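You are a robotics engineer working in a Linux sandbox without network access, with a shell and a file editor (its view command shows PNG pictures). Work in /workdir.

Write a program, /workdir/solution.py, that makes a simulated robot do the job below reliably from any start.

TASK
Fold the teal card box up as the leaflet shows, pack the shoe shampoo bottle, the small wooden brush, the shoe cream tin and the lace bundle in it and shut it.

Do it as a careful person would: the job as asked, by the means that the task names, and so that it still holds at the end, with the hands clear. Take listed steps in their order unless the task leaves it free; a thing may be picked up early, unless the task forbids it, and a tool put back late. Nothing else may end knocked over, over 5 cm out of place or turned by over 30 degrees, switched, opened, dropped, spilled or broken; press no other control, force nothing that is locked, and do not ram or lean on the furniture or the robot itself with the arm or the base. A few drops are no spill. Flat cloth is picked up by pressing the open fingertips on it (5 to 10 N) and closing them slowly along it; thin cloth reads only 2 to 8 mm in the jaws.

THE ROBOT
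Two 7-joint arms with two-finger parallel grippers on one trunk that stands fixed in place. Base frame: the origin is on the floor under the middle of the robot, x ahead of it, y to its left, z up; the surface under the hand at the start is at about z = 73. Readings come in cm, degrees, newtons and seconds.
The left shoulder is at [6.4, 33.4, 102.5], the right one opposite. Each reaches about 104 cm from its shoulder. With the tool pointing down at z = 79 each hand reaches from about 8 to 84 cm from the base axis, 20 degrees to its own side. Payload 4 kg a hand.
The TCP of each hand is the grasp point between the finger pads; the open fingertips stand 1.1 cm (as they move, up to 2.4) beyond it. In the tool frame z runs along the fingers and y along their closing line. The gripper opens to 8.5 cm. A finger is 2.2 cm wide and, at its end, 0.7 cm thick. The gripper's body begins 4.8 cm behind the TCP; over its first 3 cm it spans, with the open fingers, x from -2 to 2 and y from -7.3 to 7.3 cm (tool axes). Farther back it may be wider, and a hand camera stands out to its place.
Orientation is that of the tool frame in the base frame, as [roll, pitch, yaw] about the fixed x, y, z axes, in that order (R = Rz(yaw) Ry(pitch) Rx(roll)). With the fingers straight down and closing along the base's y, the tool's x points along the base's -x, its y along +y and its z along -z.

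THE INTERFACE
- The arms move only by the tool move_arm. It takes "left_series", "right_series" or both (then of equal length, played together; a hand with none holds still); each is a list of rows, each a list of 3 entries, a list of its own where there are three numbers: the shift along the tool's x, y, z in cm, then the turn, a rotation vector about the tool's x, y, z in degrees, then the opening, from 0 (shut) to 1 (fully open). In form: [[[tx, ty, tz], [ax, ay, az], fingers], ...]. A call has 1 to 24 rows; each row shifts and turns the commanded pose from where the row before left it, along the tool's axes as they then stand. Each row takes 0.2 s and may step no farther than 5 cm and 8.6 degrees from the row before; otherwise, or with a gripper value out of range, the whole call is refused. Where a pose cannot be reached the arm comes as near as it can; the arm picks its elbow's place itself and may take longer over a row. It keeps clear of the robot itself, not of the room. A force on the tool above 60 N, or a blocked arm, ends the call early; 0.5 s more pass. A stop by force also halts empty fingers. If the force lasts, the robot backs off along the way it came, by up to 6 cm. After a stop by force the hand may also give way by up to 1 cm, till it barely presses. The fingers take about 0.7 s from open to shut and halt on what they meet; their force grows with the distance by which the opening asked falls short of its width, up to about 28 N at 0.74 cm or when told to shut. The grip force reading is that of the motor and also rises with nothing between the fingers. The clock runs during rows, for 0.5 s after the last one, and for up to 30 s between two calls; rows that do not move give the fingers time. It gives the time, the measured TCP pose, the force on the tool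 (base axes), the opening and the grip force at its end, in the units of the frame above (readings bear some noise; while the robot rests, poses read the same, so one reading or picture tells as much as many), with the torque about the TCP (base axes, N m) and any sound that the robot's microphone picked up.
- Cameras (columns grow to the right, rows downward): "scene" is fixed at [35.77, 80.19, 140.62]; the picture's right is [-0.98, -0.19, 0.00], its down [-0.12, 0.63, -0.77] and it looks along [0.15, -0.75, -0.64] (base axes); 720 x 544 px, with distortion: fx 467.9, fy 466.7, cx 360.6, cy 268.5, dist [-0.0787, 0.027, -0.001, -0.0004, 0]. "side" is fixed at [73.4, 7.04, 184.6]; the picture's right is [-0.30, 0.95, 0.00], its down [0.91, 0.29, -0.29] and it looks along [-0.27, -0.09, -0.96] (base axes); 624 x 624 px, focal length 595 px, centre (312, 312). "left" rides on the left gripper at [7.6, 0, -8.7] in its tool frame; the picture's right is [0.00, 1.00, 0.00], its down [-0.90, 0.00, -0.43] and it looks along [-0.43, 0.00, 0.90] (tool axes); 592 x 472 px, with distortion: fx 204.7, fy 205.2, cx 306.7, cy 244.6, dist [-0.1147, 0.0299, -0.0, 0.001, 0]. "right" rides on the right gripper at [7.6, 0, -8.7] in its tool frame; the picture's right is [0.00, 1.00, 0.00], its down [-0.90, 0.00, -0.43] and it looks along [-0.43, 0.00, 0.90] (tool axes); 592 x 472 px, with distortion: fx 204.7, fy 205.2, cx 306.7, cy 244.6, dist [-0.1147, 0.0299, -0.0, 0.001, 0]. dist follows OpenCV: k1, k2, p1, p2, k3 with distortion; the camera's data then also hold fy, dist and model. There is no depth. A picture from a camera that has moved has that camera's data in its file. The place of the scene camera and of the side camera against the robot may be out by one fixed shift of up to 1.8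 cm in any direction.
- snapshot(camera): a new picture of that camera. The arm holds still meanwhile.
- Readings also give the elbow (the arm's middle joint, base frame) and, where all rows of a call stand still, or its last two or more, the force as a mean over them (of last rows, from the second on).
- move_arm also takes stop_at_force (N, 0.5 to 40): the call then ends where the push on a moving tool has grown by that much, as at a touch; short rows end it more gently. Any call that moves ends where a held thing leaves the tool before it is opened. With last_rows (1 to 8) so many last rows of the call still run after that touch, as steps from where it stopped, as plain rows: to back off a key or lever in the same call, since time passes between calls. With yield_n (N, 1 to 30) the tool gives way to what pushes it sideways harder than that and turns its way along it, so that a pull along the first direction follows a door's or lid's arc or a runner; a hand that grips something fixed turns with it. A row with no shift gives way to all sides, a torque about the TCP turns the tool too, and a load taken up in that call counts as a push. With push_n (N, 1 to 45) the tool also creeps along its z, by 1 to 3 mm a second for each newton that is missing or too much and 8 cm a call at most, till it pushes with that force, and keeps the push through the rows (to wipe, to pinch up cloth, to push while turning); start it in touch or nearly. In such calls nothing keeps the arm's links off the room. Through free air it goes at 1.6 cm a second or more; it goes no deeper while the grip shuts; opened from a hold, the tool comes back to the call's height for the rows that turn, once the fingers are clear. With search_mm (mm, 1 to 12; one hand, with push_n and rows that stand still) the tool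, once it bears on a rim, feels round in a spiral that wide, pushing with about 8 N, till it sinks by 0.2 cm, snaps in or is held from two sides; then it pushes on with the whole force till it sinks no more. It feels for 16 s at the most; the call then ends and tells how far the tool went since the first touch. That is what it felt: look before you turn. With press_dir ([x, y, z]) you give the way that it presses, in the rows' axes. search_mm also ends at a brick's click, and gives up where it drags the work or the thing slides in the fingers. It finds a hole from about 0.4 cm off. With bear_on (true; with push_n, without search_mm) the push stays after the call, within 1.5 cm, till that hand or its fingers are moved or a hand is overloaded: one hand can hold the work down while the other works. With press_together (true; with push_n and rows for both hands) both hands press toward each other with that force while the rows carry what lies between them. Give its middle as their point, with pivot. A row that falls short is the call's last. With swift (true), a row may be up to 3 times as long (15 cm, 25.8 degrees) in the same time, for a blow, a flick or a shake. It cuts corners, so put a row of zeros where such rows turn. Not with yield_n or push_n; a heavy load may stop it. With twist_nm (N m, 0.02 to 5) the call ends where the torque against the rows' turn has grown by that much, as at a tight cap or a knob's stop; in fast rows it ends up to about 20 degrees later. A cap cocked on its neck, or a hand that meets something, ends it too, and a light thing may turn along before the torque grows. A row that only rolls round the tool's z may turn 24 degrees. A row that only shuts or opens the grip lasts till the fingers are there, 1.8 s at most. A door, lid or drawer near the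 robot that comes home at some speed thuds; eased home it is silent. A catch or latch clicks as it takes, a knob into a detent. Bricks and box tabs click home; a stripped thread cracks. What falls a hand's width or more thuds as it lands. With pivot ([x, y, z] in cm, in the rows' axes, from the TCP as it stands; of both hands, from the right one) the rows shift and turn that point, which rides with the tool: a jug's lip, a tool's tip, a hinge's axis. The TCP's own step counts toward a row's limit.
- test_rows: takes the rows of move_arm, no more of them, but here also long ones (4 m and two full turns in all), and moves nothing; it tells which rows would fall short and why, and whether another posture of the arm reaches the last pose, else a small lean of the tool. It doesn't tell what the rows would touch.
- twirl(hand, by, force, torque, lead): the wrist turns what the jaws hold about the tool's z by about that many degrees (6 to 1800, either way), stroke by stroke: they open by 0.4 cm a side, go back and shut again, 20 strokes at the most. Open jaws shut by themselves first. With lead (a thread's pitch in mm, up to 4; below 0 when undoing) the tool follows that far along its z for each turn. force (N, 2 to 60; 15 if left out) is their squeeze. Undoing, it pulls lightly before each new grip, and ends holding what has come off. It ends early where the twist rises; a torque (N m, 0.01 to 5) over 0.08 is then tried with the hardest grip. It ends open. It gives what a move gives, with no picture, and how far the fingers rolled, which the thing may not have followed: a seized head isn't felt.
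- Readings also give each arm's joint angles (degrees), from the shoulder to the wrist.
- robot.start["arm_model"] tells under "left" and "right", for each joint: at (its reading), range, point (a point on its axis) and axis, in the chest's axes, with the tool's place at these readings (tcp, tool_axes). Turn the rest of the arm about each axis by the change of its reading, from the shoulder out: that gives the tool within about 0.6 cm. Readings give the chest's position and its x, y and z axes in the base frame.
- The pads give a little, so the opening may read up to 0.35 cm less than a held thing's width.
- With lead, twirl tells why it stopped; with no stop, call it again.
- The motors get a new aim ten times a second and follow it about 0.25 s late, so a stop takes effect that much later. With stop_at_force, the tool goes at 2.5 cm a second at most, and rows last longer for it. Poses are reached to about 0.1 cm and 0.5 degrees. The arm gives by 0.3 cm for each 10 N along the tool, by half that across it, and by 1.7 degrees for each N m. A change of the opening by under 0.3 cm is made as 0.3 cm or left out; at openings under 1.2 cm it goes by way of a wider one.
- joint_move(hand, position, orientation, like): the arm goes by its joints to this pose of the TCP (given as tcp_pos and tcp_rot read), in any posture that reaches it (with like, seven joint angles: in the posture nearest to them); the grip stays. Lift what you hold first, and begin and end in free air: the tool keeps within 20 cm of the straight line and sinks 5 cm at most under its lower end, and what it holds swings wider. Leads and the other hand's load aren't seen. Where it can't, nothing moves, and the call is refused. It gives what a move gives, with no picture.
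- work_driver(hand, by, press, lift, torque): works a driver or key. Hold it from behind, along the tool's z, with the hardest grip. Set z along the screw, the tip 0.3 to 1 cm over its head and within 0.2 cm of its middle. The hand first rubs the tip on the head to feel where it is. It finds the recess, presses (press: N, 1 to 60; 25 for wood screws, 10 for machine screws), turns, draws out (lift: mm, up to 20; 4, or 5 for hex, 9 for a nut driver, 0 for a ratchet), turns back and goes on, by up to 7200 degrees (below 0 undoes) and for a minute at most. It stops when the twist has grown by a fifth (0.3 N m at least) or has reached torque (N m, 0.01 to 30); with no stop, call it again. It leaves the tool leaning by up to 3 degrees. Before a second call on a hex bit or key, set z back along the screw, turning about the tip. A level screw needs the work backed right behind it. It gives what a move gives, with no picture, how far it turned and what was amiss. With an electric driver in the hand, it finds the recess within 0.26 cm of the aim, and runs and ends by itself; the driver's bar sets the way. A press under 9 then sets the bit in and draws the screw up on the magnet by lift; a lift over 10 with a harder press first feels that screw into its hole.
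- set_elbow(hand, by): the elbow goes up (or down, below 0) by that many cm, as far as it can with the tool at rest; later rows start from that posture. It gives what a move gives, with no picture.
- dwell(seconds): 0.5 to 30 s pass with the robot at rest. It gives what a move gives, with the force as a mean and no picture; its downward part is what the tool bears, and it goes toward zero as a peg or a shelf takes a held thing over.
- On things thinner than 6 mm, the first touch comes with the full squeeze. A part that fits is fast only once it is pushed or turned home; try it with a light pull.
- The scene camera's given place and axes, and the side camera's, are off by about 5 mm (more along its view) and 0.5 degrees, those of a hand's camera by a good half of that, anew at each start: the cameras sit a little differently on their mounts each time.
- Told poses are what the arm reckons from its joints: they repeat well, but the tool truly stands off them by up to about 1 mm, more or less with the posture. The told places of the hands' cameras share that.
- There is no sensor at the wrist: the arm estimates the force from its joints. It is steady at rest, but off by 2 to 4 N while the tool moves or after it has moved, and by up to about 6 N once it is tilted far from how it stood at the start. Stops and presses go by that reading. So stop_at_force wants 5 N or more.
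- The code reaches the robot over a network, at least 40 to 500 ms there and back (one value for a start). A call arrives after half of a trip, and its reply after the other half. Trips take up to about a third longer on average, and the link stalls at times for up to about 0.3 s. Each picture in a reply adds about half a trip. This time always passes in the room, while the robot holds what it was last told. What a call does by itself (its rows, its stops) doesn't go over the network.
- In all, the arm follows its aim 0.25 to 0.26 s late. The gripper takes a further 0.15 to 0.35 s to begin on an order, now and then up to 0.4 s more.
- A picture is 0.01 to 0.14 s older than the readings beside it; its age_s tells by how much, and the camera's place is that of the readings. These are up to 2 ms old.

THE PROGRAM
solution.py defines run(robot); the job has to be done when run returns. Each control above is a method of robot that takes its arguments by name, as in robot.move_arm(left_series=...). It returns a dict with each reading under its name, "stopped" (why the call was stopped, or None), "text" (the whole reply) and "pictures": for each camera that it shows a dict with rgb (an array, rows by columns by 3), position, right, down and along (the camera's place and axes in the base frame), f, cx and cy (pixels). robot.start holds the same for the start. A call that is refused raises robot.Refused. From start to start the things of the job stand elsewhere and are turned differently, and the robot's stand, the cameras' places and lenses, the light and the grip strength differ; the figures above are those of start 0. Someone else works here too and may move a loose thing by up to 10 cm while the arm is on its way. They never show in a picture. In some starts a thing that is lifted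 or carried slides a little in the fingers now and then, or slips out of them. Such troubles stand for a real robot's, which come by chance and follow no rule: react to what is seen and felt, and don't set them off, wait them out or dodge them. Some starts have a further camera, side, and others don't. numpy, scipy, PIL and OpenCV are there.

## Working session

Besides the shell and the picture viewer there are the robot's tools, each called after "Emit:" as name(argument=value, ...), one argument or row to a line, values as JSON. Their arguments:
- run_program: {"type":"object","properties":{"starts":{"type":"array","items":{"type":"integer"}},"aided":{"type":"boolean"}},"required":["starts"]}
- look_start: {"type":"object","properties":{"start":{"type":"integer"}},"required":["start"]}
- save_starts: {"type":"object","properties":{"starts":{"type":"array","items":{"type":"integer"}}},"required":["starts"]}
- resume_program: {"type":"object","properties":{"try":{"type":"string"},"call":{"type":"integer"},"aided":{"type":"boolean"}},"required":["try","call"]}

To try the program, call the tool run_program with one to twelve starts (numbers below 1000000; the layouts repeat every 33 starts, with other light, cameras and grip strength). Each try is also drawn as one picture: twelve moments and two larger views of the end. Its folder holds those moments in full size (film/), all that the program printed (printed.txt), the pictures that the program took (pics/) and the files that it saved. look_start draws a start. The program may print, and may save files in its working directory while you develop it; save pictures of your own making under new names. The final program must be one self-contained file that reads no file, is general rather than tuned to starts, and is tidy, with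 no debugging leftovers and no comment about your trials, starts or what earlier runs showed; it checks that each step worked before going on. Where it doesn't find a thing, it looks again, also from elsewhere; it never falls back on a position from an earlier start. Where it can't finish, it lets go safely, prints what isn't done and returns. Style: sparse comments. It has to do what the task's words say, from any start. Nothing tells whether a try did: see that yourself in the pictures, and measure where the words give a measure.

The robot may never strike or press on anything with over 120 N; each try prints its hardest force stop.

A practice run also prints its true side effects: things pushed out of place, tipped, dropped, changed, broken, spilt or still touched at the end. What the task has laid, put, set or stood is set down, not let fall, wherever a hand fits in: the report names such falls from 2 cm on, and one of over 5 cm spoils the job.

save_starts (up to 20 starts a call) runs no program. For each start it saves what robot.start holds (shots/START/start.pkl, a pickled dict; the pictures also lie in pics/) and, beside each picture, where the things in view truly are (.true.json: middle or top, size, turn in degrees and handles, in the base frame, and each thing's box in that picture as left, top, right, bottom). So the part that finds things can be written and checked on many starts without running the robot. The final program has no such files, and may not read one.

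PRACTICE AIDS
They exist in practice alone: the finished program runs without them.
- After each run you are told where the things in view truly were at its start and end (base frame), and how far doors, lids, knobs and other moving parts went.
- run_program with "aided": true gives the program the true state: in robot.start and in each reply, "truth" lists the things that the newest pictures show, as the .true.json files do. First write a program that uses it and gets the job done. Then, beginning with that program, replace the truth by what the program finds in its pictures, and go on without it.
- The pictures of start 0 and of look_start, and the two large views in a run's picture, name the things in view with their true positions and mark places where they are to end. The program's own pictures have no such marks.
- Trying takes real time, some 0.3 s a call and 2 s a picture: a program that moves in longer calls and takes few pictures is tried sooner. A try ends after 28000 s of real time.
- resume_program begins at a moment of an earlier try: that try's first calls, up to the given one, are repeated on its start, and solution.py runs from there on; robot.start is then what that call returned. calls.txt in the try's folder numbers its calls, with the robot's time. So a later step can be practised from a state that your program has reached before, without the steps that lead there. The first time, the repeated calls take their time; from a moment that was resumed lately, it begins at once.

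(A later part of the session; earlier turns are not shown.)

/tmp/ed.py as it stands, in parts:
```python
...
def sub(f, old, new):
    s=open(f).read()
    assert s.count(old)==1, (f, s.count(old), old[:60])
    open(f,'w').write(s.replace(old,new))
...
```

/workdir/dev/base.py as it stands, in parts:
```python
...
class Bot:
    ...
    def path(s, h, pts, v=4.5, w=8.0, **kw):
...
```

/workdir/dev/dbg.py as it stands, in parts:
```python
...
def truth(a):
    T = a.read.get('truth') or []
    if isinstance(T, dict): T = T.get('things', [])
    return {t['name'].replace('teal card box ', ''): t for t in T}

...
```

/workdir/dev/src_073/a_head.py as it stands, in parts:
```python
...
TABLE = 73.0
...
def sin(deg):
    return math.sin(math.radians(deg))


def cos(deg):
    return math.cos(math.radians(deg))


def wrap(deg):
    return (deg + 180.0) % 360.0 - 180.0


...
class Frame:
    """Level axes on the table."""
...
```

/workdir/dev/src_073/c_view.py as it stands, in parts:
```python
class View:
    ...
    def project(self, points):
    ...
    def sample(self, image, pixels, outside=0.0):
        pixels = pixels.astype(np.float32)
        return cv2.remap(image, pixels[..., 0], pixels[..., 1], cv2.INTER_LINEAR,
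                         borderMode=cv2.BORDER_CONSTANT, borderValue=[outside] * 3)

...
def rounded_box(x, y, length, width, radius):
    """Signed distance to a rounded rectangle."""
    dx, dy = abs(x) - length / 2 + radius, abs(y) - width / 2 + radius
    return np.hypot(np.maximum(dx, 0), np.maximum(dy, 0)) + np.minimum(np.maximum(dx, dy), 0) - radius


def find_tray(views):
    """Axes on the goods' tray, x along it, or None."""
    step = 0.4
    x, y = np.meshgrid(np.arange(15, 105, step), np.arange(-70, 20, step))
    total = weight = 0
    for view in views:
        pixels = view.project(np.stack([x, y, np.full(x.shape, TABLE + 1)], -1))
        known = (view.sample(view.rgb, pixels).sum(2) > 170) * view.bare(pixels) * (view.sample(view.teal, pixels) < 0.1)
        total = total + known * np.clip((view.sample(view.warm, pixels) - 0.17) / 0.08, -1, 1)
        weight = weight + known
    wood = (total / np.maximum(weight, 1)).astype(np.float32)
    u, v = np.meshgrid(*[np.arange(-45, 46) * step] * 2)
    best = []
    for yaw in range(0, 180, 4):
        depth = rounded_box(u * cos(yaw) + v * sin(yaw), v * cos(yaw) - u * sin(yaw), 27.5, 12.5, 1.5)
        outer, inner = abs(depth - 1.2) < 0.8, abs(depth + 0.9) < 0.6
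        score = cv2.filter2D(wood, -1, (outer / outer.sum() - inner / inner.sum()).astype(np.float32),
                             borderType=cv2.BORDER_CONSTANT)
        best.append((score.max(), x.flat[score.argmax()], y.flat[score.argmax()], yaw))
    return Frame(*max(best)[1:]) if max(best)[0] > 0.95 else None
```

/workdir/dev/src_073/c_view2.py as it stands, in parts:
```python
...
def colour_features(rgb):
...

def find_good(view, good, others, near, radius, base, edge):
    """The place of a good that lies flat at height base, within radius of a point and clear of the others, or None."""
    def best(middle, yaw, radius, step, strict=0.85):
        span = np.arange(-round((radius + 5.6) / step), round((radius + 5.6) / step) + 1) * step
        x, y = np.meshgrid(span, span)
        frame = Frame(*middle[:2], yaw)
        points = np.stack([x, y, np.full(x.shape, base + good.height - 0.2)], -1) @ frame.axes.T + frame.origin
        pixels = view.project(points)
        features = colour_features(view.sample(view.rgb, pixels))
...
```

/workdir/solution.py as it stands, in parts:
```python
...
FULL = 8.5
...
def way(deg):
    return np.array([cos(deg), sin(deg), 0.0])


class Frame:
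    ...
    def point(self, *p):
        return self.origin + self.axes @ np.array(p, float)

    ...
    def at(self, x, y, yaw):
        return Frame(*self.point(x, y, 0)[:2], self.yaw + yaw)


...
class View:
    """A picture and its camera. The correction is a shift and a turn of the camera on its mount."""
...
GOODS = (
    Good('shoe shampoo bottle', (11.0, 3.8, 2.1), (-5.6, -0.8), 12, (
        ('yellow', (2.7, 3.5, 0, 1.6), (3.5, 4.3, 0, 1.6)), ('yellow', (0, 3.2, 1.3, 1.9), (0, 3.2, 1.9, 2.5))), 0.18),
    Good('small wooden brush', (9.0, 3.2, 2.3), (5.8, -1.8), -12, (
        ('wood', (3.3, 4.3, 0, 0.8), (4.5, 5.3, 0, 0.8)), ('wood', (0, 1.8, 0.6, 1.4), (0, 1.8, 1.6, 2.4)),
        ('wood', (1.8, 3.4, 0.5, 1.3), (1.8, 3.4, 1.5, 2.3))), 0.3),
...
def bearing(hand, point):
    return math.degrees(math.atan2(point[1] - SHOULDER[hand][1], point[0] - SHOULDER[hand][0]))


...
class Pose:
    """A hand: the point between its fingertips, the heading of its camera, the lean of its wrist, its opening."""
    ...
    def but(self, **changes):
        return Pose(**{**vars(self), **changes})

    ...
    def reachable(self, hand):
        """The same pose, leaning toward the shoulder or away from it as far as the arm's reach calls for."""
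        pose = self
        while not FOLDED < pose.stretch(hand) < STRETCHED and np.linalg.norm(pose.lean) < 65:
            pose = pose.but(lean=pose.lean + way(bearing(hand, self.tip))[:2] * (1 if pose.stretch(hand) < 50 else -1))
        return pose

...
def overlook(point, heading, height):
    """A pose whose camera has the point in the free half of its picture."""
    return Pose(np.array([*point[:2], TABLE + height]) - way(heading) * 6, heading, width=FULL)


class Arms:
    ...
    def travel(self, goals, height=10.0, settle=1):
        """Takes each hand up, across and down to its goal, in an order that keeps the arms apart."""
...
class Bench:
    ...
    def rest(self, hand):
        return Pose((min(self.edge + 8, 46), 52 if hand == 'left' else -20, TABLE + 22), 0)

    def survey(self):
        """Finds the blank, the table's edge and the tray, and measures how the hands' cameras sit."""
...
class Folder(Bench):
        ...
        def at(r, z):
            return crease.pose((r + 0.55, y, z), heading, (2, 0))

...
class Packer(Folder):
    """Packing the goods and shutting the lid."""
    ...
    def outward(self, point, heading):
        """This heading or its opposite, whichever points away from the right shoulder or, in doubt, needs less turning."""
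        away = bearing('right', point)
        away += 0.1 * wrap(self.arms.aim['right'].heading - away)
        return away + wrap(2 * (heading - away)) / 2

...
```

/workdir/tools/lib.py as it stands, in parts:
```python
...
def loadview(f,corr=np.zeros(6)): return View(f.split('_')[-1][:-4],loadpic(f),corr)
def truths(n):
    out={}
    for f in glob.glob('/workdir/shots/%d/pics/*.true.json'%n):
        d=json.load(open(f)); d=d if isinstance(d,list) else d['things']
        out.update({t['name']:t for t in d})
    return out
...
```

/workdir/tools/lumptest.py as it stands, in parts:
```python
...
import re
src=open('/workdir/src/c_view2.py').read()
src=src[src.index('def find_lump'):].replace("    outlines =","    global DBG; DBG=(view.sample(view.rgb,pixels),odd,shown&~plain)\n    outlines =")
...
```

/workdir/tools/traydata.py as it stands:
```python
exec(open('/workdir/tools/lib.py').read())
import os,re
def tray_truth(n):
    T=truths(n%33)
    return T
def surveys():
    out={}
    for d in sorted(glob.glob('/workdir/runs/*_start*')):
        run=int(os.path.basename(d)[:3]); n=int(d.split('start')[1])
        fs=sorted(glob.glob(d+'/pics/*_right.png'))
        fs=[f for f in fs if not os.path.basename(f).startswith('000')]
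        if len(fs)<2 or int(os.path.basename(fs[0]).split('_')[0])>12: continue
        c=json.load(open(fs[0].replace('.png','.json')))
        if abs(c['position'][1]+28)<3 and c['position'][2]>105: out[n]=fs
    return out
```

```bash
cd /workdir; cat src/f_fold.py; cat runs/073_start224/printed.txt
```

```text
LENGTH = {'side': 5.8, 'wing': 5.1, 'inner': 6.05, 'flap': 5.3}
# The folds of the rolled front wall when it is let go, without and with its tabs in their slots.
SPRUNG = {'front': 52.0, 'top': 28.0, 'inner': 72.0}
LOCKED = {'front': 90.0, 'top': 84.0, 'inner': 96.0,
          **dict.fromkeys([('side', 1), ('side', -1), ('ear', 1, -1), ('ear', -1, -1)], 89.0)}


def curl(wall, inner, along, out=0.0):
    """A point of the inner wall in the front crease's axes, with both walls at these slopes."""
    middle = (wall + inner) / 2
    return (5.81 * cos(wall) + 0.68 * cos(middle) + along * cos(inner) + out * sin(inner),
            0.15 + 5.81 * sin(wall) + 0.68 * sin(middle) + along * sin(inner) - out * cos(inner))


class Folder(Bench):
    """The steps of the leaflet."""

    def drag(self, _):
        """Moves the flat blank toward its place under two fingertips, which slip a little as they go."""
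        arms = self.arms
        goal = self.work_place()
        self.holding = None
        spots = dict(zip(HANDS if self.lid_left() else HANDS[::-1], (26, -18)))

        def strokes():
            box, out = self.box, {}
            far = max(np.linalg.norm(goal.point(0, y, 0) - box.point(0, y, 0)) for y in spots.values())
            part = min(1, 13 / far)
            aim = Frame(*(box.origin + (goal.origin - box.origin) * part)[:2], box.yaw + wrap(goal.yaw - box.yaw) * part)
            for hand, y in spots.items():
                while box.point(0, y, 0)[0] < self.edge + 3 and abs(y) > 8:
                    y *= 0.9
                shift = aim.point(0, y, 0) - box.point(0, y, 0)
                start = box.point(0, y, 0) - box.axes[:, 0] * 0.3 * (shift @ box.axes[:, 0])
                ends = start, np.maximum(start + shift * 1.45, (self.edge + 3, -100, 0))
                lean = math.degrees(math.asin(np.clip((max(distance(hand, p) for p in ends) - 67) / 33.4, 0, 0.75)))
                out[hand] = [pressing(p, bearing(hand, start) + 180, lean, bearing(hand, start)) for p in ends]
            return out, int(4 + far * part * 1.2)

        self.approach(lambda: {hand: s[0].raised(9) for hand, s in strokes()[0].items()}, HANDS, 9, anywhere=True)
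        if self.in_place():
            return
        lines, count = strokes()
        arms.move({hand: [start.raised(1.2)] for hand, (start, _) in lines.items()})
        arms.move({hand: [start.raised(-0.1)] for hand, (start, _) in lines.items()}, speed=3, settle=1)
        arms.move({hand: [start.toward(end, (i + 1) / count).raised(-0.1) for i in range(count)]
                   for hand, (start, end) in lines.items()}, settle=1)
        arms.move({hand: [arms.aim[hand].raised(10)] for hand in HANDS}, settle=1)
        shifts = [(end.tip - start.tip) / 1.45 for start, end in lines.values()]
        ends = [self.box.point(0, y, 0) + shift for y, shift in zip(spots.values(), shifts)]
        along = ends[0] - ends[1]
        middle = (18 * ends[0] + 26 * ends[1]) / 44
        self.box = self.box.moved(*middle[:2], math.degrees(math.atan2(along[1], along[0])) - 90)
        self.look(*HANDS)

    def pry(self, hand, crease, length, y, heading, count):
        """Lifts a flat panel a little, by the friction of a finger pushed against its cut edge."""
        arms = self.arms

        def at(r, z):
            return crease.pose((r + 0.55, y, z), heading, (2, 0))

        inward = cos(crease.yaw - bearing(hand, crease.origin))
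        deeper, outside = 0.08 * (count % 2), length + 0.7 + 0.5 * (count // 2)
        arms.go(hand, at(outside, 0.8), settle=1)
        # A push toward the robot makes the arm rise, so the finger is sent deeper to keep it on the table.
        rise = max(inward, 0)
        arms.go(hand, at(outside, -0.2 - 0.15 * rise - deeper), speed=3)
        push, z = 1.9, min(-0.1, -0.15 - 0.45 * inward) - deeper
        arms.go(hand, at(length, -0.12 - 0.28 * rise - deeper), at(length - push, z - 0.3 * rise), speed=2)
        z += 0.5
        arms.go(hand, at(length - push, z), speed=0.6, settle=1)
        for _ in range(2):
            miss = 18 - arms.force(hand) @ crease.axes[:, 0]
            if miss < 2:
                break
            if miss > 12:
                raise Trouble('the finger slipped over the edge of the card')
            push += 0.12 * miss
            z -= 0.022 * inward * miss
            arms.go(hand, at(length - push, z), speed=2, settle=1)
        arms.go(hand, *[at(length * cos(t) - push, z + (length - 0.5) * (sin(t) - sin(3))) for t in range(5, 39, 3)])
        if arms.force(hand) @ crease.axes[:, 0] < 6:
            raise Trouble('the card slipped off the finger')
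        arms.go(hand, at(length + 1.2, 3.5), speed=8)

    def stand(self, hand, name, y, heading, count):
        """Stands a flat panel of the held blank up, and ends with it pinched."""
        arms = self.arms
        length = LENGTH[name if isinstance(name, str) else name[0]]

        def crease():
            return self.box.at(0, -15.3, -90) if name == 'inner' else self.box.crease(name)

        def at(r, z, width=6.5, lean=5):
            return crease().pose((r - width / 2, y, z + width / 2 * sin(lean)), heading, (lean, 0), width)

        if self.box.folds[name] < 20:
            self.look(hand)
            self.pry(hand, crease(), length, y, heading, count)
            self.box.folds[name] = 14.0
        arms.go(hand, at(length + 1.0, 9), settle=3)
        self.look(hand)
        scale = length / 5.8
        arms.go(hand, at(length + 1.0, 3))
        arms.go(hand, at(length + 1.0, 0.2), speed=10)
        arms.go(hand, *[at(r * scale, z * scale) for r, z in
                        ((4.7, 0.2), (4.5, 1.0), (4.2, 1.7), (3.8, 2.3), (3.2, 2.8), (2.4, 3.1))], speed=2.5)
        arms.go(hand, at(1.0, 3.5 * scale, 3, 0), at(0.15, 3.6 * scale, 0, 0), speed=3, settle=3)
        if not 0.12 < arms.width(hand) < 0.8:
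            raise Trouble('the card is not between the fingers')
        self.box.folds[name] = 45.0

    def bend_over(self, hand, name, y, heading, top, seconds):
        """Creases a panel well past upright, since card springs back."""
        arms = self.arms
        crease, length = self.box.crease(name), LENGTH[name[0]]
        radius = length - 0.9

        def at(r, z):
            return crease.pose((r - 1.25, y, z), heading, width=2.5)

        def bent(angle):
            return at(radius * cos(angle) + 0.15 * sin(angle), 0.15 + radius * sin(angle) - 0.15 * cos(angle))

        arms.go(hand, at(0.6, length * 0.62), settle=2)
        arms.go(hand, *map(bent, [*range(90, top, 6), top]), settle=1)
        extra = 0
        for _ in range(3):
            lag = arms.actual(hand).tip[2] - bent(top).tip[2]
            if lag < 0.25:
                break
            extra = min(extra + lag * 0.7, 1.0)
            arms.go(hand, bent(top).raised(-extra), settle=4)
        arms.go(hand, bent(top).raised(-0.4 * extra))
        arms.wait(seconds)
        arms.go(hand, *map(bent, range(top, 90, -10)), at(1.25, radius), at(1.25, 10))
        self.box.folds[name] = top * 0.58

    def fold_up(self, name, count):
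        """Folds a side or a lid wing up with the left hand while the right one holds the blank down."""
        arms = self.arms
        kind, side = name
        sign = math.copysign(1, self.box.crease(name).axes[1, 1])
        pry_y, bend_y, hold_y, lean, top = (1, 1, -1, 35, 154) if kind == 'side' else (0, 2.5, -2, 38, 162)

        def held():
            return pressing(self.box.crease(name).point(-abs(PANELS[name].hinge[0]), hold_y * sign, 0), -90, lean, -90)

        def hover(r, z):
            return self.box.crease(name).pose((r, pry_y * sign, z), 90 * sign)

        self.approach(lambda: {'left': hover(LENGTH[kind] + 1.2, 10), 'right': held().raised(12)}, ['left'])
        self.hold('right', held(), 37, self.box.crease(name).yaw)
        self.stand('left', name, pry_y * sign, 90 * sign, count)
        more = 6 if name in self.bent else 0
        self.bend_over('left', name, bend_y * sign, 90 * sign, top + more, 5 + more)
        self.bent.add(name)
        lifted = arms.aim['right'].raised(13)
        arms.move({'right': [lifted, lifted.but(tip=lifted.tip - (0, 6, 0))], 'left': [hover(0, 15), hover(-2, 15)]}, settle=1)
        ears = [('ear', side, end) for end in (1, -1) if kind == 'side']
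        self.box.folds.update(dict.fromkeys(ears, -22.0))
        self.look('left', unsure=[name, *ears])

    def fold_ear(self, name, _):
        arms = self.arms
        _, side, end = name
        slope = min(self.box.folds['side', side], 90)
        up = np.array([side * cos(slope), 0, sin(slope)])
        inward = np.array([-side * sin(slope), 0, cos(slope)])
        away = bearing('left', self.box.point(side * 10, end * 9, 0))
        heading = min((90, 270), key=lambda d: abs(wrap(self.box.yaw + d + side * end * 69 - away)))
        begin = float(np.clip(self.box.folds[name], -30, 90))

        def at(angle, width, height=3.2):
            point = np.array([side * 10.15, end * 8.82, 0.15]) + up * height + 4.3 * (
                cos(angle) * np.array([0, end, 0]) + sin(angle) * inward)
            return self.box.pose(point, heading + side * end * angle, (side * (90 - slope), 0), width)

        def held():
            return pressing(self.box.point(-side * 6, -19 if self.lid_left() else 19, 0), -90, 35, -90)

        if self.holding == side:
            self.approach(lambda: {'left': at(begin, 6, 10.5)}, ['left'])
        else:
            self.approach(lambda: {'left': at(begin, 6, 10.5), 'right': held().raised(11)}, ['left'])
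            self.hold('right', held(), 15)
            self.look('left')
        self.holding = None
        arms.go('left', at(begin, 6))
        arms.go('left', at(begin, 0), speed=2, settle=4)
        if not 0.12 < arms.width('left') < 0.8:
            raise Trouble('the ear is not between the fingers')
        arms.go('left', *[at(angle, 0) for angle in np.linspace(begin, 150, math.ceil((150 - begin) / 6) + 1)[1:]], settle=1)
        arms.wait(4.5)
        arms.go('left', *[at(angle, 0) for angle in range(144, 83, -6)])
        arms.go('left', at(84, 3), settle=3)
        arms.go('left', at(84, 3, 11), settle=1)
        self.box.folds[name] = 84.0
        self.look('left', unsure=[name])
        self.holding = side

    def roll_front(self, count):
        """Raises the front wall, rolls the inner wall over the ears and presses its tabs home."""
        arms = self.arms
        hand = 'right' if self.lid_left() else 'left'
        holder = OTHER[hand]
        sign = 1 if self.lid_left() else -1
        heading = 90 * sign

        def held():
            return pressing(self.box.point(0, 3, 0), self.box.yaw + 90, 35, self.box.yaw + 90 - heading)

        def at(r, z, width, lean=0):
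            return self.box.crease('front').pose(
                (r - width / 2 * cos(lean), 0, z + width / 2 * sin(lean)), heading, (lean, 0), width)

        self.holding = None
        if self.box.folds['front'] < 75:
            arms.clicks = 0
        flat = self.box.folds['front'] < 20
        self.approach(lambda: {hand: at(13.4, 10 if flat else 14, 0), holder: held().raised(13)}, [hand], 12)
        if hand == 'left':
            arms.swing_elbow(hand, -48, -22)
        self.hold(holder, held(), 30)
        if flat:
            self.stand(hand, 'inner', 0, heading, count)
            arms.go(hand, *[at(*curl(wall, 90, 3.3), 0) for wall in range(5, 51, 5)], speed=5)
            arms.go(hand, at(*curl(50, 90, 3.3, 0.15), 2), settle=2)
            arms.go(hand, *[at(*curl(wall, inner, 4.2, 0.15), 2)
                            for wall, inner in ((60, 112), (75, 131), (90, 149), (90, 165), (88, 182))], speed=4)
            arms.go(hand, at(-3.5, 9, 2), at(1, 10, 2), at(3, 13, 2), speed=8)
            self.box.folds.update({'front': 45.0, 'top': 2.0, 'inner': 41.0})
        arms.go(hand, at(11.5, 11, 5.5, 20), at(11.5, 9, 5.5, 45), at(11.5, 4.9, 5.5, 45))
        arms.go(hand, *[at(*place) for place in (
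            (7, 4.9, 5.5, 45), (3.9, 4.9, 5.5, 45), (2, 4.5, 5.5, 45), (0.3, 4.1, 5.5, 45), (0.15, 4.1, 5.0, 30),
            (0.15, 4.1, 4.5, 15), (0.15, 3.9, 4.0, 0))], speed=3, settle=1)
        for z, width in ((2.4, 3.5), (1.7, 2.2), (1.7, 1.2)):
            arms.go(hand, at(0.15, z, width), speed=3, settle=1)
        self.box.folds.update(SPRUNG)
        crease = self.box.crease('front')
        for spread in range(15, -6, -1):
            cage = crease.pose((-0.45, 2 * sign, 1.9), heading, (0, spread * sign), 1.5)
            if cage.stretch(hand) < STRETCHED - 0.5:
                break
        arms.go(hand, crease.pose((-0.45, 0, 1.9), heading, width=1.5), cage, speed=3, settle=2)
        ridge = crease.pose((-0.38 - 0.2 * (count % 2), -5 * sign, 6.1), heading, (-20, (spread - 35) * sign))
        arms.go(holder, arms.aim[holder].raised(10), ridge.raised(4))
        self.hold(holder, ridge, 34, crease.yaw)
        for width in (1.2, 0, 1.3) * 3:
            if arms.clicks < 2:
                arms.go(hand, cage.but(width=width), settle=5)
        arms.go(holder, ridge.raised(4), self.rest(holder))
        arms.go(hand, cage.but(width=6.5), settle=4)
        arms.go(hand, cage.but(width=6.5, lean=(0, 0)).raised(8), at(-3, 15, 0), settle=1)
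        if arms.clicks < 2:
            raise Trouble('the tabs did not both click home')
        self.box.folds.update(LOCKED)
        self.look(hand, unsure=['front'])

    def turn_box(self, _):
        """Brings the box beside the tray. To turn it round, its lid is lifted and swung past the robot."""
        goal = self.work_place()
        route = [(*goal.origin[:2], 0, 0)]
        if abs(wrap(self.box.yaw)) > 40:
            x = min(self.edge + 19, 55.5)
            y = max(SHOULDER['left'][1] - math.sqrt(68 ** 2 - (x + 11.7) ** 2), self.tray_side(x - 15, x + 15) + 19, 4)
            swing = [(x, y, yaw, 15) for yaw in (135, 90, 45) if yaw < self.box.yaw % 360 - 10]
            route = [(*self.box.origin[:2], self.box.yaw, 15), *swing, (goal.origin[0], y, 15, 15), *route]
        self.arms.travel({'right': self.rest('right').but(tip=(self.edge + 4, -30, TABLE + 22))}, settle=0)
        self.slide('front', route)

    def watch(self):
        """Where the left hand waits over the open lid, with the box in its picture."""
        return self.box.pose((-7, 30, 27), 0, width=FULL)

    def raise_lid(self, count):
        """Stands the lid's flap up and, by it, raises the back wall and the lid."""
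        arms = self.arms

        def held(y, lean):
            return pressing(self.box.point(0, y, 0), -90, lean, -90)

        def at(back, width, along=3.3):
            slope = 90 + min(max(back - 45, 0), 28)
            tip = 23.1 * cos(back) + along * cos(slope), 0, 0.15 + 23.1 * sin(back) + along * sin(slope)
            return self.box.crease('back').pose(tip, -90, (90 - slope, 0), width)

        self.approach(lambda: {'left': self.box.crease('flap').pose((6.5, 0, 10), -90), 'right': held(23.5, 38).raised(13)},
                      ['left'], self.clearance())
        self.hold('right', held(23.5, 38), 32)
        self.stand('left', 'flap', 0, -90, count)
        arms.go('right', arms.aim['right'].raised(13), held(1, 30).raised(12))
        self.hold('right', held(1, 30), 25)
        arms.go('left', *[at(back, 0) for back in range(4, 93, 4)], speed=8)
        arms.wait(5)
        arms.go('left', *[at(back, 0) for back in range(88, 47, -4)], speed=8)
        arms.go('left', at(48, 5), settle=3)
        arms.go('left', at(48, 5, 10))
        self.box.folds.update({'back': 34.0, 'flap': 46.0})
        arms.move({'right': [arms.aim['right'].raised(13), overlook(self.box.point(14, 6, 0), 90, 17)],
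                   'left': [arms.aim['left'].raised(4), self.watch()]}, settle=1)
        self.look(*HANDS, ranges={'back': (0, 60), 'flap': (0, 90)})

    def put_in_place(self):
        if self.latched:
            self.attempt('move the box beside the tray', self.turn_box, self.in_place)
        elif self.box.folds['front'] < 20:
            self.attempt('lay the blank straight', self.drag, self.in_place, tries=10)

    def step(self, what, action, done, ranges, exact=False):
        """Attempts a step, and first brings the box back whenever it has strayed."""
        def act(count):
            if not self.in_place(0 if exact and count else SLACK):
                self.put_in_place()
            action(count)

        self.attempt(what, act, done, ranges, 6)

    def fold(self):
        """The leaflet's steps up to the open box."""
        def angle(name):
            return self.box.folds[name]

        near = -1 if self.lid_left() else 1
        self.put_in_place()
        for name in (('side', near), ('side', -near)):
            self.step('fold a side up', partial(self.fold_up, name), lambda: angle(name) > 82, {name: (0, 96)}, True)
        for name in [('ear', side, end) for side in (near, -near) for end in (1, -1)]:
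            self.step('fold an ear in', partial(self.fold_ear, name), lambda: angle(name) > 70, {name: (-36, 96)})
        self.step('lock the front wall', self.roll_front, lambda: angle('front') > 82 and self.arms.clicks >= 2,
                  {'front': (0, 90), 'inner': (0, 120)})
        self.latched = True
        self.box.folds.update(LOCKED)
        self.put_in_place()
        for name in (('wing', -1), ('wing', 1)):
            self.step('fold a lid wing up', partial(self.fold_up, name), lambda: angle(name) > 88, {name: (0, 108)}, True)
        self.step('raise the lid', self.raise_lid, lambda: angle('back') > 20, {'back': (0, 60), 'flap': (0, 96)})


fold a side up: lost sight of the box
pack the lace bundle: stopped in row 3 (right hand): the held thing left the tool; the commanded pose is now the measured one
```

```bash
cd /workdir; cat dev/trace.py | head -60; cat dev/m2.py; python3 - <<'E'
import sys; sys.path.insert(0,'tools')
from ed import *
s=open('src/c_view.py').read()
i=s.index('def find_tray(views):')
open('src/c_view.py','w').write(s[:i])
sub('src/c_view2.py','def find_good(view','''def find_tray(views):
    """Axes on the goods' tray, x along it, or None. It shows as a grey outline on the wood, with yellow and blue in it."""
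    def summed(image, kernel):
        return cv2.filter2D(image.astype(np.float32), -1, kernel.astype(np.float32), borderType=cv2.BORDER_CONSTANT)

    step = 0.4
    x, y = np.meshgrid(np.arange(15, 105, step), np.arange(-70, 20, step))
    total = weight = 0
    vivid = {'yellow': False, 'blue': False}
    for view in views:
        pixels = view.project(np.stack([x, y, np.full(x.shape, TABLE + 1)], -1))
        rgb, bare = view.sample(view.rgb, pixels), view.bare(pixels)
        known = (rgb.sum(2) > 170) * bare * (view.sample(view.teal, pixels) < 0.1)
        total = total + known * np.clip((view.sample(view.warm, pixels) - 0.17) / 0.08, -1, 1)
        weight = weight + known
        vivid = {name: seen | bare & (colour_features(rgb)[name] > 0.5) for name, seen in vivid.items()}
    wood = total / np.maximum(weight, 1)
    u, v = np.meshgrid(*[np.arange(-45, 46) * step] * 2)
    best = []
    for yaw in range(0, 180, 4):
        depth = rounded_box(u * cos(yaw) + v * sin(yaw), v * cos(yaw) - u * sin(yaw), 27.5, 12.5, 1.5)
        outer, inner = abs(depth - 1.2) < 0.8, abs(depth + 0.9) < 0.6
        score = summed(wood, outer / outer.sum() - inner / inner.sum())
        score += sum(np.minimum(summed(seen, depth < 0) * step ** 2 / 8, 0.5) for seen in vivid.values())
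        best.append((score.max(), x.flat[score.argmax()], y.flat[score.argmax()], yaw))
    return Frame(*max(best)[1:]) if max(best)[0] > 1.3 else None


def find_good(view''')
E
cat > tools/traytest.py <<'E'
exec(open('/workdir/tools/traydata.py').read())
S=surveys(); out=[]
for n,fs in sorted(S.items()):
    t=find_tray([loadview(f) for f in fs[:2]]); T=truths(n%33).get('cream goods tray')
    if not t: print(n,'NONE')
    elif T: out.append((*(t.origin[:2]-T['centre'][:2]),wrap(2*(t.yaw-T['yaw']-90))/2))
print(len(out),abs(np.array(out)).max(0))
E
python3 tools/traytest.py; tail -5 src/c_view.py | cat -A | cut -c1-60
```

```text
# ---- development tracer (never in the final program) ----
import sys, pickle, base64, time
LOG = open('trace.txt', 'w')
TRUE = {('side', -1): 'left side', ('side', 1): 'right side', ('ear', -1, -1): 'left front ear', ('ear', 1, -1): 'right front ear',
        ('ear', -1, 1): 'left back ear', ('ear', 1, 1): 'right back ear', 'front': 'front wall', 'top': 'wall top', 'inner': 'inner wall',
        'back': 'back wall', 'lid': 'lid', ('wing', -1): 'left lid wing', ('wing', 1): 'right lid wing', 'flap': 'lid flap'}
AB = dict(zip(TRUE, 'LS RS lfe rfe lbe rbe FW WT IW BW LID lw rw FL'.split()))
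class Spy:
    def __init__(self, robot):
        self.r, self.start, self.Refused, self.n, self.t, self.truth = robot, robot.start, robot.Refused, FIRST, robot.start.get('t', 0), {}
        self.last = {}; self.job = None; self.see(robot.start)
    def see(self, reply):
        T = reply.get('truth') or []
        if isinstance(T, dict): T = T.get('things', [])
        self.now = {t['name'].replace('teal card box ', ''): t for t in T}
        self.truth.update(self.now)
    def __getattr__(self, name):
        def call(**k):
            reply = getattr(self.r, name)(**k); self.n += 1; self.t = reply.get('t', self.t); self.see(reply)
            if name == 'joint_move': log('  jm %s %s' % (k['hand'], reply[k['hand'] + '_joint angles']))
            for line in reply.get('text', '').split('\n'):
                if line.startswith(('stopped in', 'heard')) or 'out of reach' in line: log('  ! ' + line[:200])
            return reply
        return call
def log(s):
    print('%d %.0f %s' % (SPY.n, SPY.t, s), file=LOG, flush=True)
def caller():
    f = sys._getframe(2)
    while f.f_code.co_name in ('go', 'travel', '_move', 'approach', '_look', '<lambda>'): f = f.f_back
    return '%s:%d' % (f.f_code.co_name, f.f_lineno)
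def changes():
    out = ''
    for k, n in TRUE.items():
        if n in SPY.now and abs(SPY.now[n]['now'] - SPY.last.get(k, 0)) > 1.5:
            SPY.last[k] = SPY.now[n]['now']; out += ' %s=%.0f' % (AB[k], SPY.last[k])
    b = SPY.now.get('teal card box')
    if b:
        v = np.array([*b['centre'], b['yaw'] / 4, b['tilt'] / 4])
        if abs(v - SPY.last.get('box', 0)).max() > 0.25:
            SPY.last['box'] = v; out += ' [%.1f %.1f %.1f y%.0f t%.0f]' % (*b['centre'], b['yaw'], b['tilt'])
    return out
def true_yaw():
    d = SPY.now; b = d['teal card box']; c = np.array(b['centre'][:2]); ys = []
    for n, off in (('front wall', 90), ('back wall', -90), ('left side', 180), ('right side', 0)):
        if n in d:
            v = np.array(d[n]['pivot'][:2]) - c; ys.append(wrap(math.degrees(math.atan2(v[1], v[0])) + off - b['yaw']))
    return b['yaw'] + (0.7 * np.mean(ys) if ys else 0)
_move0, _look0, _att0, _view0 = Arms.move, Bench.look, Bench.attempt, Bench.view
def _move(self, paths, *a, **k):
    who = caller()
    try: _move0(self, paths, *a, **k)
    finally:
        s = ''; box = SPY.job.box if SPY.job and SPY.job.box else Frame(0, 0, 0)
        for h in HANDS:
            F = self.force(h) @ box.axes
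            if h in paths or abs(F).max() > 45:
                s += ' %s(%.1f %.1f %.2f|%.0f %.0f %.0f|w%.1f)' % (h[0], *box.local(self.actual(h).tip), *F, self.width(h))
        log(who + s + changes())
_plan0 = Arms.plan


def run(robot):
    job = spied(robot, Packer)
    try:
        if not RESUME: job.survey()
        if job.box.folds['back'] < 20: job.fold()
        job.fill()
        job.close()
    except (Trouble, Enough) as e:
        print('GAVE UP', e)
    finish(job)
    job.leave(); job.arms.picture('scene'); log('END' + changes())
39 [0.6 0.6 3. ]
    """Signed distance to a rounded rectangle."""$
    dx, dy = abs(x) - length / 2 + radius, abs(y) - width / 
    return np.hypot(np.maximum(dx, 0), np.maximum(dy, 0)) + 
$
$
```

```bash
cd /workdir; cat > dev/p1.py <<'E'


import pickle
def run(robot):
    job = Packer(robot); arms = job.arms; out = []; truth = {}
    def shot():
        r = robot.snapshot(camera='right'); T = r.get('truth') or []
        if isinstance(T, dict): T = T.get('things', [])
        truth.update({t['name']: t for t in T})
        out.append(r['pictures']['right'])
        return View('right', out[-1], job.corrections['right'])
    job.survey()
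    arms.travel({'left': job.rest('left')}, 24)
    arms.travel({'right': overlook(job.tray.origin, job.outward(job.tray.origin, job.tray.yaw + 90), 21)}, 14)
    shot(); places = {}
    for good in GOODS:
        t = truth[good.name]; fr = Frame(*t['centre'][:2], t['yaw'])
        if 'bottle' in good.name: fr = fr.at(-1, 0, 0)
        heading = bearing('right', fr.origin) if good.length == good.width else job.outward(fr.origin, fr.yaw)
        hover = Pose(fr.point(0, 0, 11.1), heading, width=min(good.width + 1.5, FULL)).reachable('right')
        arms.travel({'right': hover.but(tip=hover.tip - way(hover.heading) * 3)}, 11)
        shot()
    pickle.dump((out, job.corrections['right'], truth, job.tray.origin, job.tray.yaw, job.edge, job.box.origin, job.box.yaw), open('see.pkl', 'wb'))
E
cat src/[a-y]_*.py dev/p1.py > solution.py; python3 -m py_compile solution.py; python3 -c "
print([(n,n%33) for n in range(231,264)])"
```

```text
[(231, 0), (232, 1), (233, 2), (234, 3), (235, 4), (236, 5), (237, 6), (238, 7), (239, 8), (240, 9), (241, 10), (242, 11), (243, 12), (244, 13), (245, 14), (246, 15), (247, 16), (248, 17), (249, 18), (250, 19), (251, 20), (252, 21), (253, 22), (254, 23), (255, 24), (256, 25), (257, 26), (258, 27), (259, 28), (260, 29), (261, 30), (262, 31), (263, 32)]
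```

Emit:
run_program(
  starts=[331,333,337,342,346,350,352,356,357,359,361,362],
  aided=true,
)

```text
start 331: the program ran to its end; ended at 33 s after 19 calls; force stops 0; side effects: none; picture: runs/074_start331/film.png
truly, at the start (base frame, cm): teal card box middle [63.1, 17.9, 73.1], turned 28.0 degrees; shoe shampoo bottle middle [57.8, -14.7, 74.4], turned 73.0 degrees; teal card box inside top [63.0, 18.0, 73.3], turned 28.0 degrees; small wooden brush middle [64.1, -16.7, 74.5], turned 68.0 degrees; shoe cream tin middle [70.7, -19.0, 74.4], turned 71.0 degrees; lace bundle middle [77.3, -21.2, 74.3], turned 75.0 degrees; teal card box left side middle [51.6, 11.7, 73.1], turned to 0.0 degrees (shut 90.0, open 0.0); teal card box left back ear middle [46.0, 22.1, 73.1], turned to 0.0 degrees (shut 90.0, open 0.0); teal card box left front ear middle [57.1, 1.4, 73.1], turned to -0.0 degrees (shut 90.0, open 0.0); cream goods tray middle [67.3, -17.8, 73.6], turned 71.0 degrees; teal card box back wall middle [57.4, 28.5, 73.1], turned to -0.0 degrees (shut 90.0, open 0.0); teal card box left lid wing middle [41.2, 33.4, 73.1], turned to 0.0 degrees (shut 90.0, open 0.0); teal card box front wall middle [68.8, 7.2, 73.1], turned to -0.0 degrees (shut 90.0, open 0.0); teal card box wall top middle [70.3, 4.4, 73.1], turned to 0.0 degrees (shut 90.0, open 0.0); teal card box lid middle [51.9, 38.7, 73.1], turned to -0.0 degrees (shut 90.0, open 0.0); teal card box inner wall middle [71.8, 1.6, 73.1], turned to 0.0 degrees (shut 90.0, open 0.0)
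truly, at the end (base frame, cm): teal card box middle [63.1, 17.9, 73.1], turned 28.0 degrees; shoe shampoo bottle middle [57.8, -14.7, 74.4], turned 73.0 degrees; teal card box inside top [63.0, 18.0, 73.3], turned 28.0 degrees; small wooden brush middle [64.1, -16.7, 74.5], turned 68.0 degrees; shoe cream tin middle [70.7, -19.0, 74.4], turned 71.0 degrees; lace bundle middle [77.3, -21.2, 74.3], turned 75.0 degrees; cream goods tray middle [67.3, -17.8, 73.6], turned 71.0 degrees; teal card box lid flap middle [46.7, 48.5, 73.1], turned to 0.0 degrees (shut 90.0, open 0.0); teal card box inner wall middle [71.8, 1.6, 73.1], turned to 0.0 degrees (shut 90.0, open 0.0); teal card box left front ear middle [57.1, 1.4, 73.1], turned to -0.0 degrees (shut 90.0, open 0.0); teal card box wall top middle [70.3, 4.4, 73.1], turned to 0.0 degrees (shut 90.0, open 0.0); teal card box lid middle [51.9, 38.7, 73.1], turned to -0.0 degrees (shut 90.0, open 0.0); teal card box front wall middle [68.8, 7.2, 73.1], turned to -0.0 degrees (shut 90.0, open 0.0); teal card box right lid wing middle [62.3, 44.7, 73.1], turned to 0.0 degrees (shut 90.0, open 0.0); teal card box left lid wing middle [41.2, 33.4, 73.1], turned to 0.0 degrees (shut 90.0, open 0.0); teal card box back wall middle [57.4, 28.5, 73.1], turned to -0.0 degrees (shut 90.0, open 0.0)
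truly, parts that move: teal card box left side turns from 90 (shut) to 0 (open) degrees: 0 at the start, 0 to 0 on the way, 0 at the end; teal card box left back ear turns from 90 (shut) to 0 (open) degrees: 0 at the start, 0 to 0 on the way, 0 at the end; teal card box left front ear turns from 90 (shut) to 0 (open) degrees: -0 at the start, -0 to -0 on the way, -0 at the end; teal card box back wall turns from 90 (shut) to 0 (open) degrees: -0 at the start, -0 to -0 on the way, -0 at the end; teal card box left lid wing turns from 90 (shut) to 0 (open) degrees: 0 at the start, 0 to 0 on the way, 0 at the end; teal card box front wall turns from 90 (shut) to 0 (open) degrees: -0 at the start, -0 to -0 on the way, -0 at the end; teal card box wall top turns from 90 (shut) to 0 (open) degrees: 0 at the start, 0 to 0 on the way, 0 at the end; teal card box lid turns from 90 (shut) to 0 (open) degrees: -0 at the start, -0 to -0 on the way, -0 at the end

start 333: the program ran to its end; ended at 33 s after 19 calls; force stops 0; side effects: none; picture: runs/074_start333/film.png
truly, at the start (base frame, cm): teal card box middle [51.7, 17.7, 73.1], turned -28.0 degrees; shoe shampoo bottle middle [68.6, -30.9, 74.4], turned -90.0 degrees; teal card box inside top [51.8, 17.8, 73.3], turned -28.0 degrees; small wooden brush middle [62.0, -30.7, 74.5], turned -95.0 degrees; shoe cream tin middle [55.0, -30.4, 74.4], turned -92.0 degrees; lace bundle middle [48.1, -30.2, 74.3], turned -88.0 degrees; teal card box right front ear middle [57.8, 1.2, 73.1], turned to -0.0 degrees (shut 90.0, open 0.0); teal card box front wall middle [46.1, 7.0, 73.1], turned to -0.0 degrees (shut 90.0, open 0.0); teal card box wall top middle [44.6, 4.1, 73.1], turned to -0.0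 degrees (shut 90.0, open 0.0); teal card box right side middle [63.2, 11.6, 73.1], turned to 0.0 degrees (shut 90.0, open 0.0); teal card box inner wall middle [43.1, 1.3, 73.1], turned to 0.0 degrees (shut 90.0, open 0.0); cream goods tray middle [58.6, -30.6, 73.6], turned -92.0 degrees; teal card box left front ear middle [34.7, 13.3, 73.1], turned to -0.0 degrees (shut 90.0, open 0.0); teal card box right back ear middle [68.7, 22.0, 73.1], turned to 0.0 degrees (shut 90.0, open 0.0); teal card box back wall middle [57.3, 28.4, 73.1], turned to -0.0 degrees (shut 90.0, open 0.0); teal card box left side middle [40.1, 23.8, 73.1], turned to 0.0 degrees (shut 90.0, open 0.0)
truly, at the end (base frame, cm): teal card box middle [51.7, 17.7, 73.1], turned -28.0 degrees; shoe shampoo bottle middle [68.6, -30.9, 74.4], turned -90.0 degrees; teal card box inside top [51.8, 17.8, 73.3], turned -28.0 degrees; small wooden brush middle [62.0, -30.7, 74.5], turned -95.0 degrees; shoe cream tin middle [55.0, -30.4, 74.4], turned -92.0 degrees; lace bundle middle [48.1, -30.2, 74.3], turned -88.0 degrees; cream goods tray middle [58.6, -30.6, 73.6], turned -92.0 degrees; teal card box left lid wing middle [52.2, 44.5, 73.1], turned to 0.0 degrees (shut 90.0, open 0.0); teal card box left back ear middle [45.6, 34.2, 73.1], turned to 0.0 degrees (shut 90.0, open 0.0); teal card box right front ear middle [57.8, 1.2, 73.1], turned to -0.0 degrees (shut 90.0, open 0.0); teal card box inner wall middle [43.1, 1.3, 73.1], turned to 0.0 degrees (shut 90.0, open 0.0); teal card box lid middle [62.7, 38.6, 73.1], turned to 0.0 degrees (shut 90.0, open 0.0); teal card box left side middle [40.1, 23.8, 73.1], turned to 0.0 degrees (shut 90.0, open 0.0); teal card box wall top middle [44.6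, 4.1, 73.1], turned to -0.0 degrees (shut 90.0, open 0.0); teal card box lid flap middle [67.8, 48.4, 73.1], turned to 0.0 degrees (shut 90.0, open 0.0); teal card box back wall middle [57.3, 28.4, 73.1], turned to -0.0 degrees (shut 90.0, open 0.0)
truly, parts that move: teal card box right front ear turns from 90 (shut) to 0 (open) degrees: -0 at the start, -0 to -0 on the way, -0 at the end; teal card box front wall turns from 90 (shut) to 0 (open) degrees: -0 at the start, -0 to -0 on the way, -0 at the end; teal card box wall top turns from 90 (shut) to 0 (open) degrees: -0 at the start, -0 to -0 on the way, -0 at the end; teal card box right side turns from 90 (shut) to 0 (open) degrees: 0 at the start, 0 to 0 on the way, 0 at the end; teal card box inner wall turns from 90 (shut) to 0 (open) degrees: 0 at the start, 0 to 0 on the way, 0 at the end; teal card box left front ear turns from 90 (shut) to 0 (open) degrees: -0 at the start, -0 to -0 on the way, -0 at the end; teal card box right back ear turns from 90 (shut) to 0 (open) degrees: 0 at the start, 0 to 0 on the way, 0 at the end; teal card box back wall turns from 90 (shut) to 0 (open) degrees: -0 at the start, -0 to -0 on the way, -0 at the end

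start 337: the program ran to its end; ended at 46 s after 21 calls; force stops 0; side effects: none; picture: runs/074_start337/film.png
truly, at the start (base frame, cm): teal card box middle [60.6, 23.8, 73.1], turned -24.0 degrees; shoe shampoo bottle middle [56.2, -26.4, 74.4], turned 35.0 degrees; teal card box inside top [60.7, 23.9, 73.3], turned -24.0 degrees; small wooden brush middle [59.9, -31.9, 74.5], turned 30.0 degrees; shoe cream tin middle [63.6, -37.8, 74.4], turned 33.0 degrees; lace bundle middle [67.4, -43.6, 74.3], turned 37.0 degrees; cream goods tray middle [61.7, -34.8, 73.6], turned 33.0 degrees; teal card box inner wall middle [53.0, 6.9, 73.1], turned to 0.0 degrees (shut 90.0, open 0.0); teal card box wall top middle [54.3, 9.8, 73.1], turned to -0.0 degrees (shut 90.0, open 0.0); teal card box left front ear middle [43.9, 18.5, 73.1], turned to -0.0 degrees (shut 90.0, open 0.0); teal card box front wall middle [55.6, 12.8, 73.1], turned to -0.0 degrees (shut 90.0, open 0.0); teal card box left side middle [48.8, 29.2, 73.1], turned to 0.0 degrees (shut 90.0, open 0.0); teal card box right front ear middle [67.6, 7.6, 73.1], turned to -0.0 degrees (shut 90.0, open 0.0); teal card box right side middle [72.5, 18.3, 73.1], turned to 0.0 degrees (shut 90.0, open 0.0)
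truly, at the end (base frame, cm): teal card box middle [60.6, 23.8, 73.1], turned -24.0 degrees; shoe shampoo bottle middle [56.2, -26.4, 74.4], turned 35.0 degrees; teal card box inside top [60.7, 23.9, 73.3], turned -24.0 degrees; small wooden brush middle [59.9, -31.9, 74.5], turned 30.0 degrees; shoe cream tin middle [63.6, -37.8, 74.4], turned 33.0 degrees; lace bundle middle [67.4, -43.6, 74.3], turned 37.0 degrees; cream goods tray middle [61.7, -34.8, 73.6], turned 33.0 degrees; teal card box left lid wing middle [59.7, 50.5, 73.1], turned to 0.0 degrees (shut 90.0, open 0.0); teal card box left back ear middle [53.7, 39.9, 73.1], turned to 0.0 degrees (shut 90.0, open 0.0); teal card box left side middle [48.8, 29.2, 73.1], turned to 0.0 degrees (shut 90.0, open 0.0); teal card box lid middle [70.4, 45.3, 73.1], turned to 0.0 degrees (shut 90.0, open 0.0); teal card box back wall middle [65.7, 34.7, 73.1], turned to -0.0 degrees (shut 90.0, open 0.0); teal card box lid flap middle [75.0, 55.3, 73.1], turned to 0.0 degrees (shut 90.0, open 0.0); teal card box left front ear middle [43.9, 18.5, 73.1], turned to -0.0 degrees (shut 90.0, open 0.0); teal card box right lid wing middle [81.5, 40.6, 73.1], turned to 0.0 degrees (shut 90.0, open 0.0)
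truly, parts that move: teal card box inner wall turns from 90 (shut) to 0 (open) degrees: 0 at the start, 0 to 0 on the way, 0 at the end; teal card box wall top turns from 90 (shut) to 0 (open) degrees: -0 at the start, -0 to -0 on the way, -0 at the end; teal card box left front ear turns from 90 (shut) to 0 (open) degrees: -0 at the start, -0 to -0 on the way, -0 at the end; teal card box front wall turns from 90 (shut) to 0 (open) degrees: -0 at the start, -0 to -0 on the way, -0 at the end; teal card box left side turns from 90 (shut) to 0 (open) degrees: 0 at the start, 0 to 0 on the way, 0 at the end; teal card box right front ear turns from 90 (shut) to 0 (open) degrees: -0 at the start, -0 to -0 on the way, -0 at the end; teal card box right side turns from 90 (shut) to 0 (open) degrees: 0 at the start, 0 to 0 on the way, 0 at the end; teal card box lid turns from 90 (shut) to 0 (open) degrees: 0 at the start, 0 to 0 on the way, 0 at the end

start 342: the program ran to its end; ended at 35 s after 19 calls; force stops 0; side effects: none; picture: runs/074_start342/film.png
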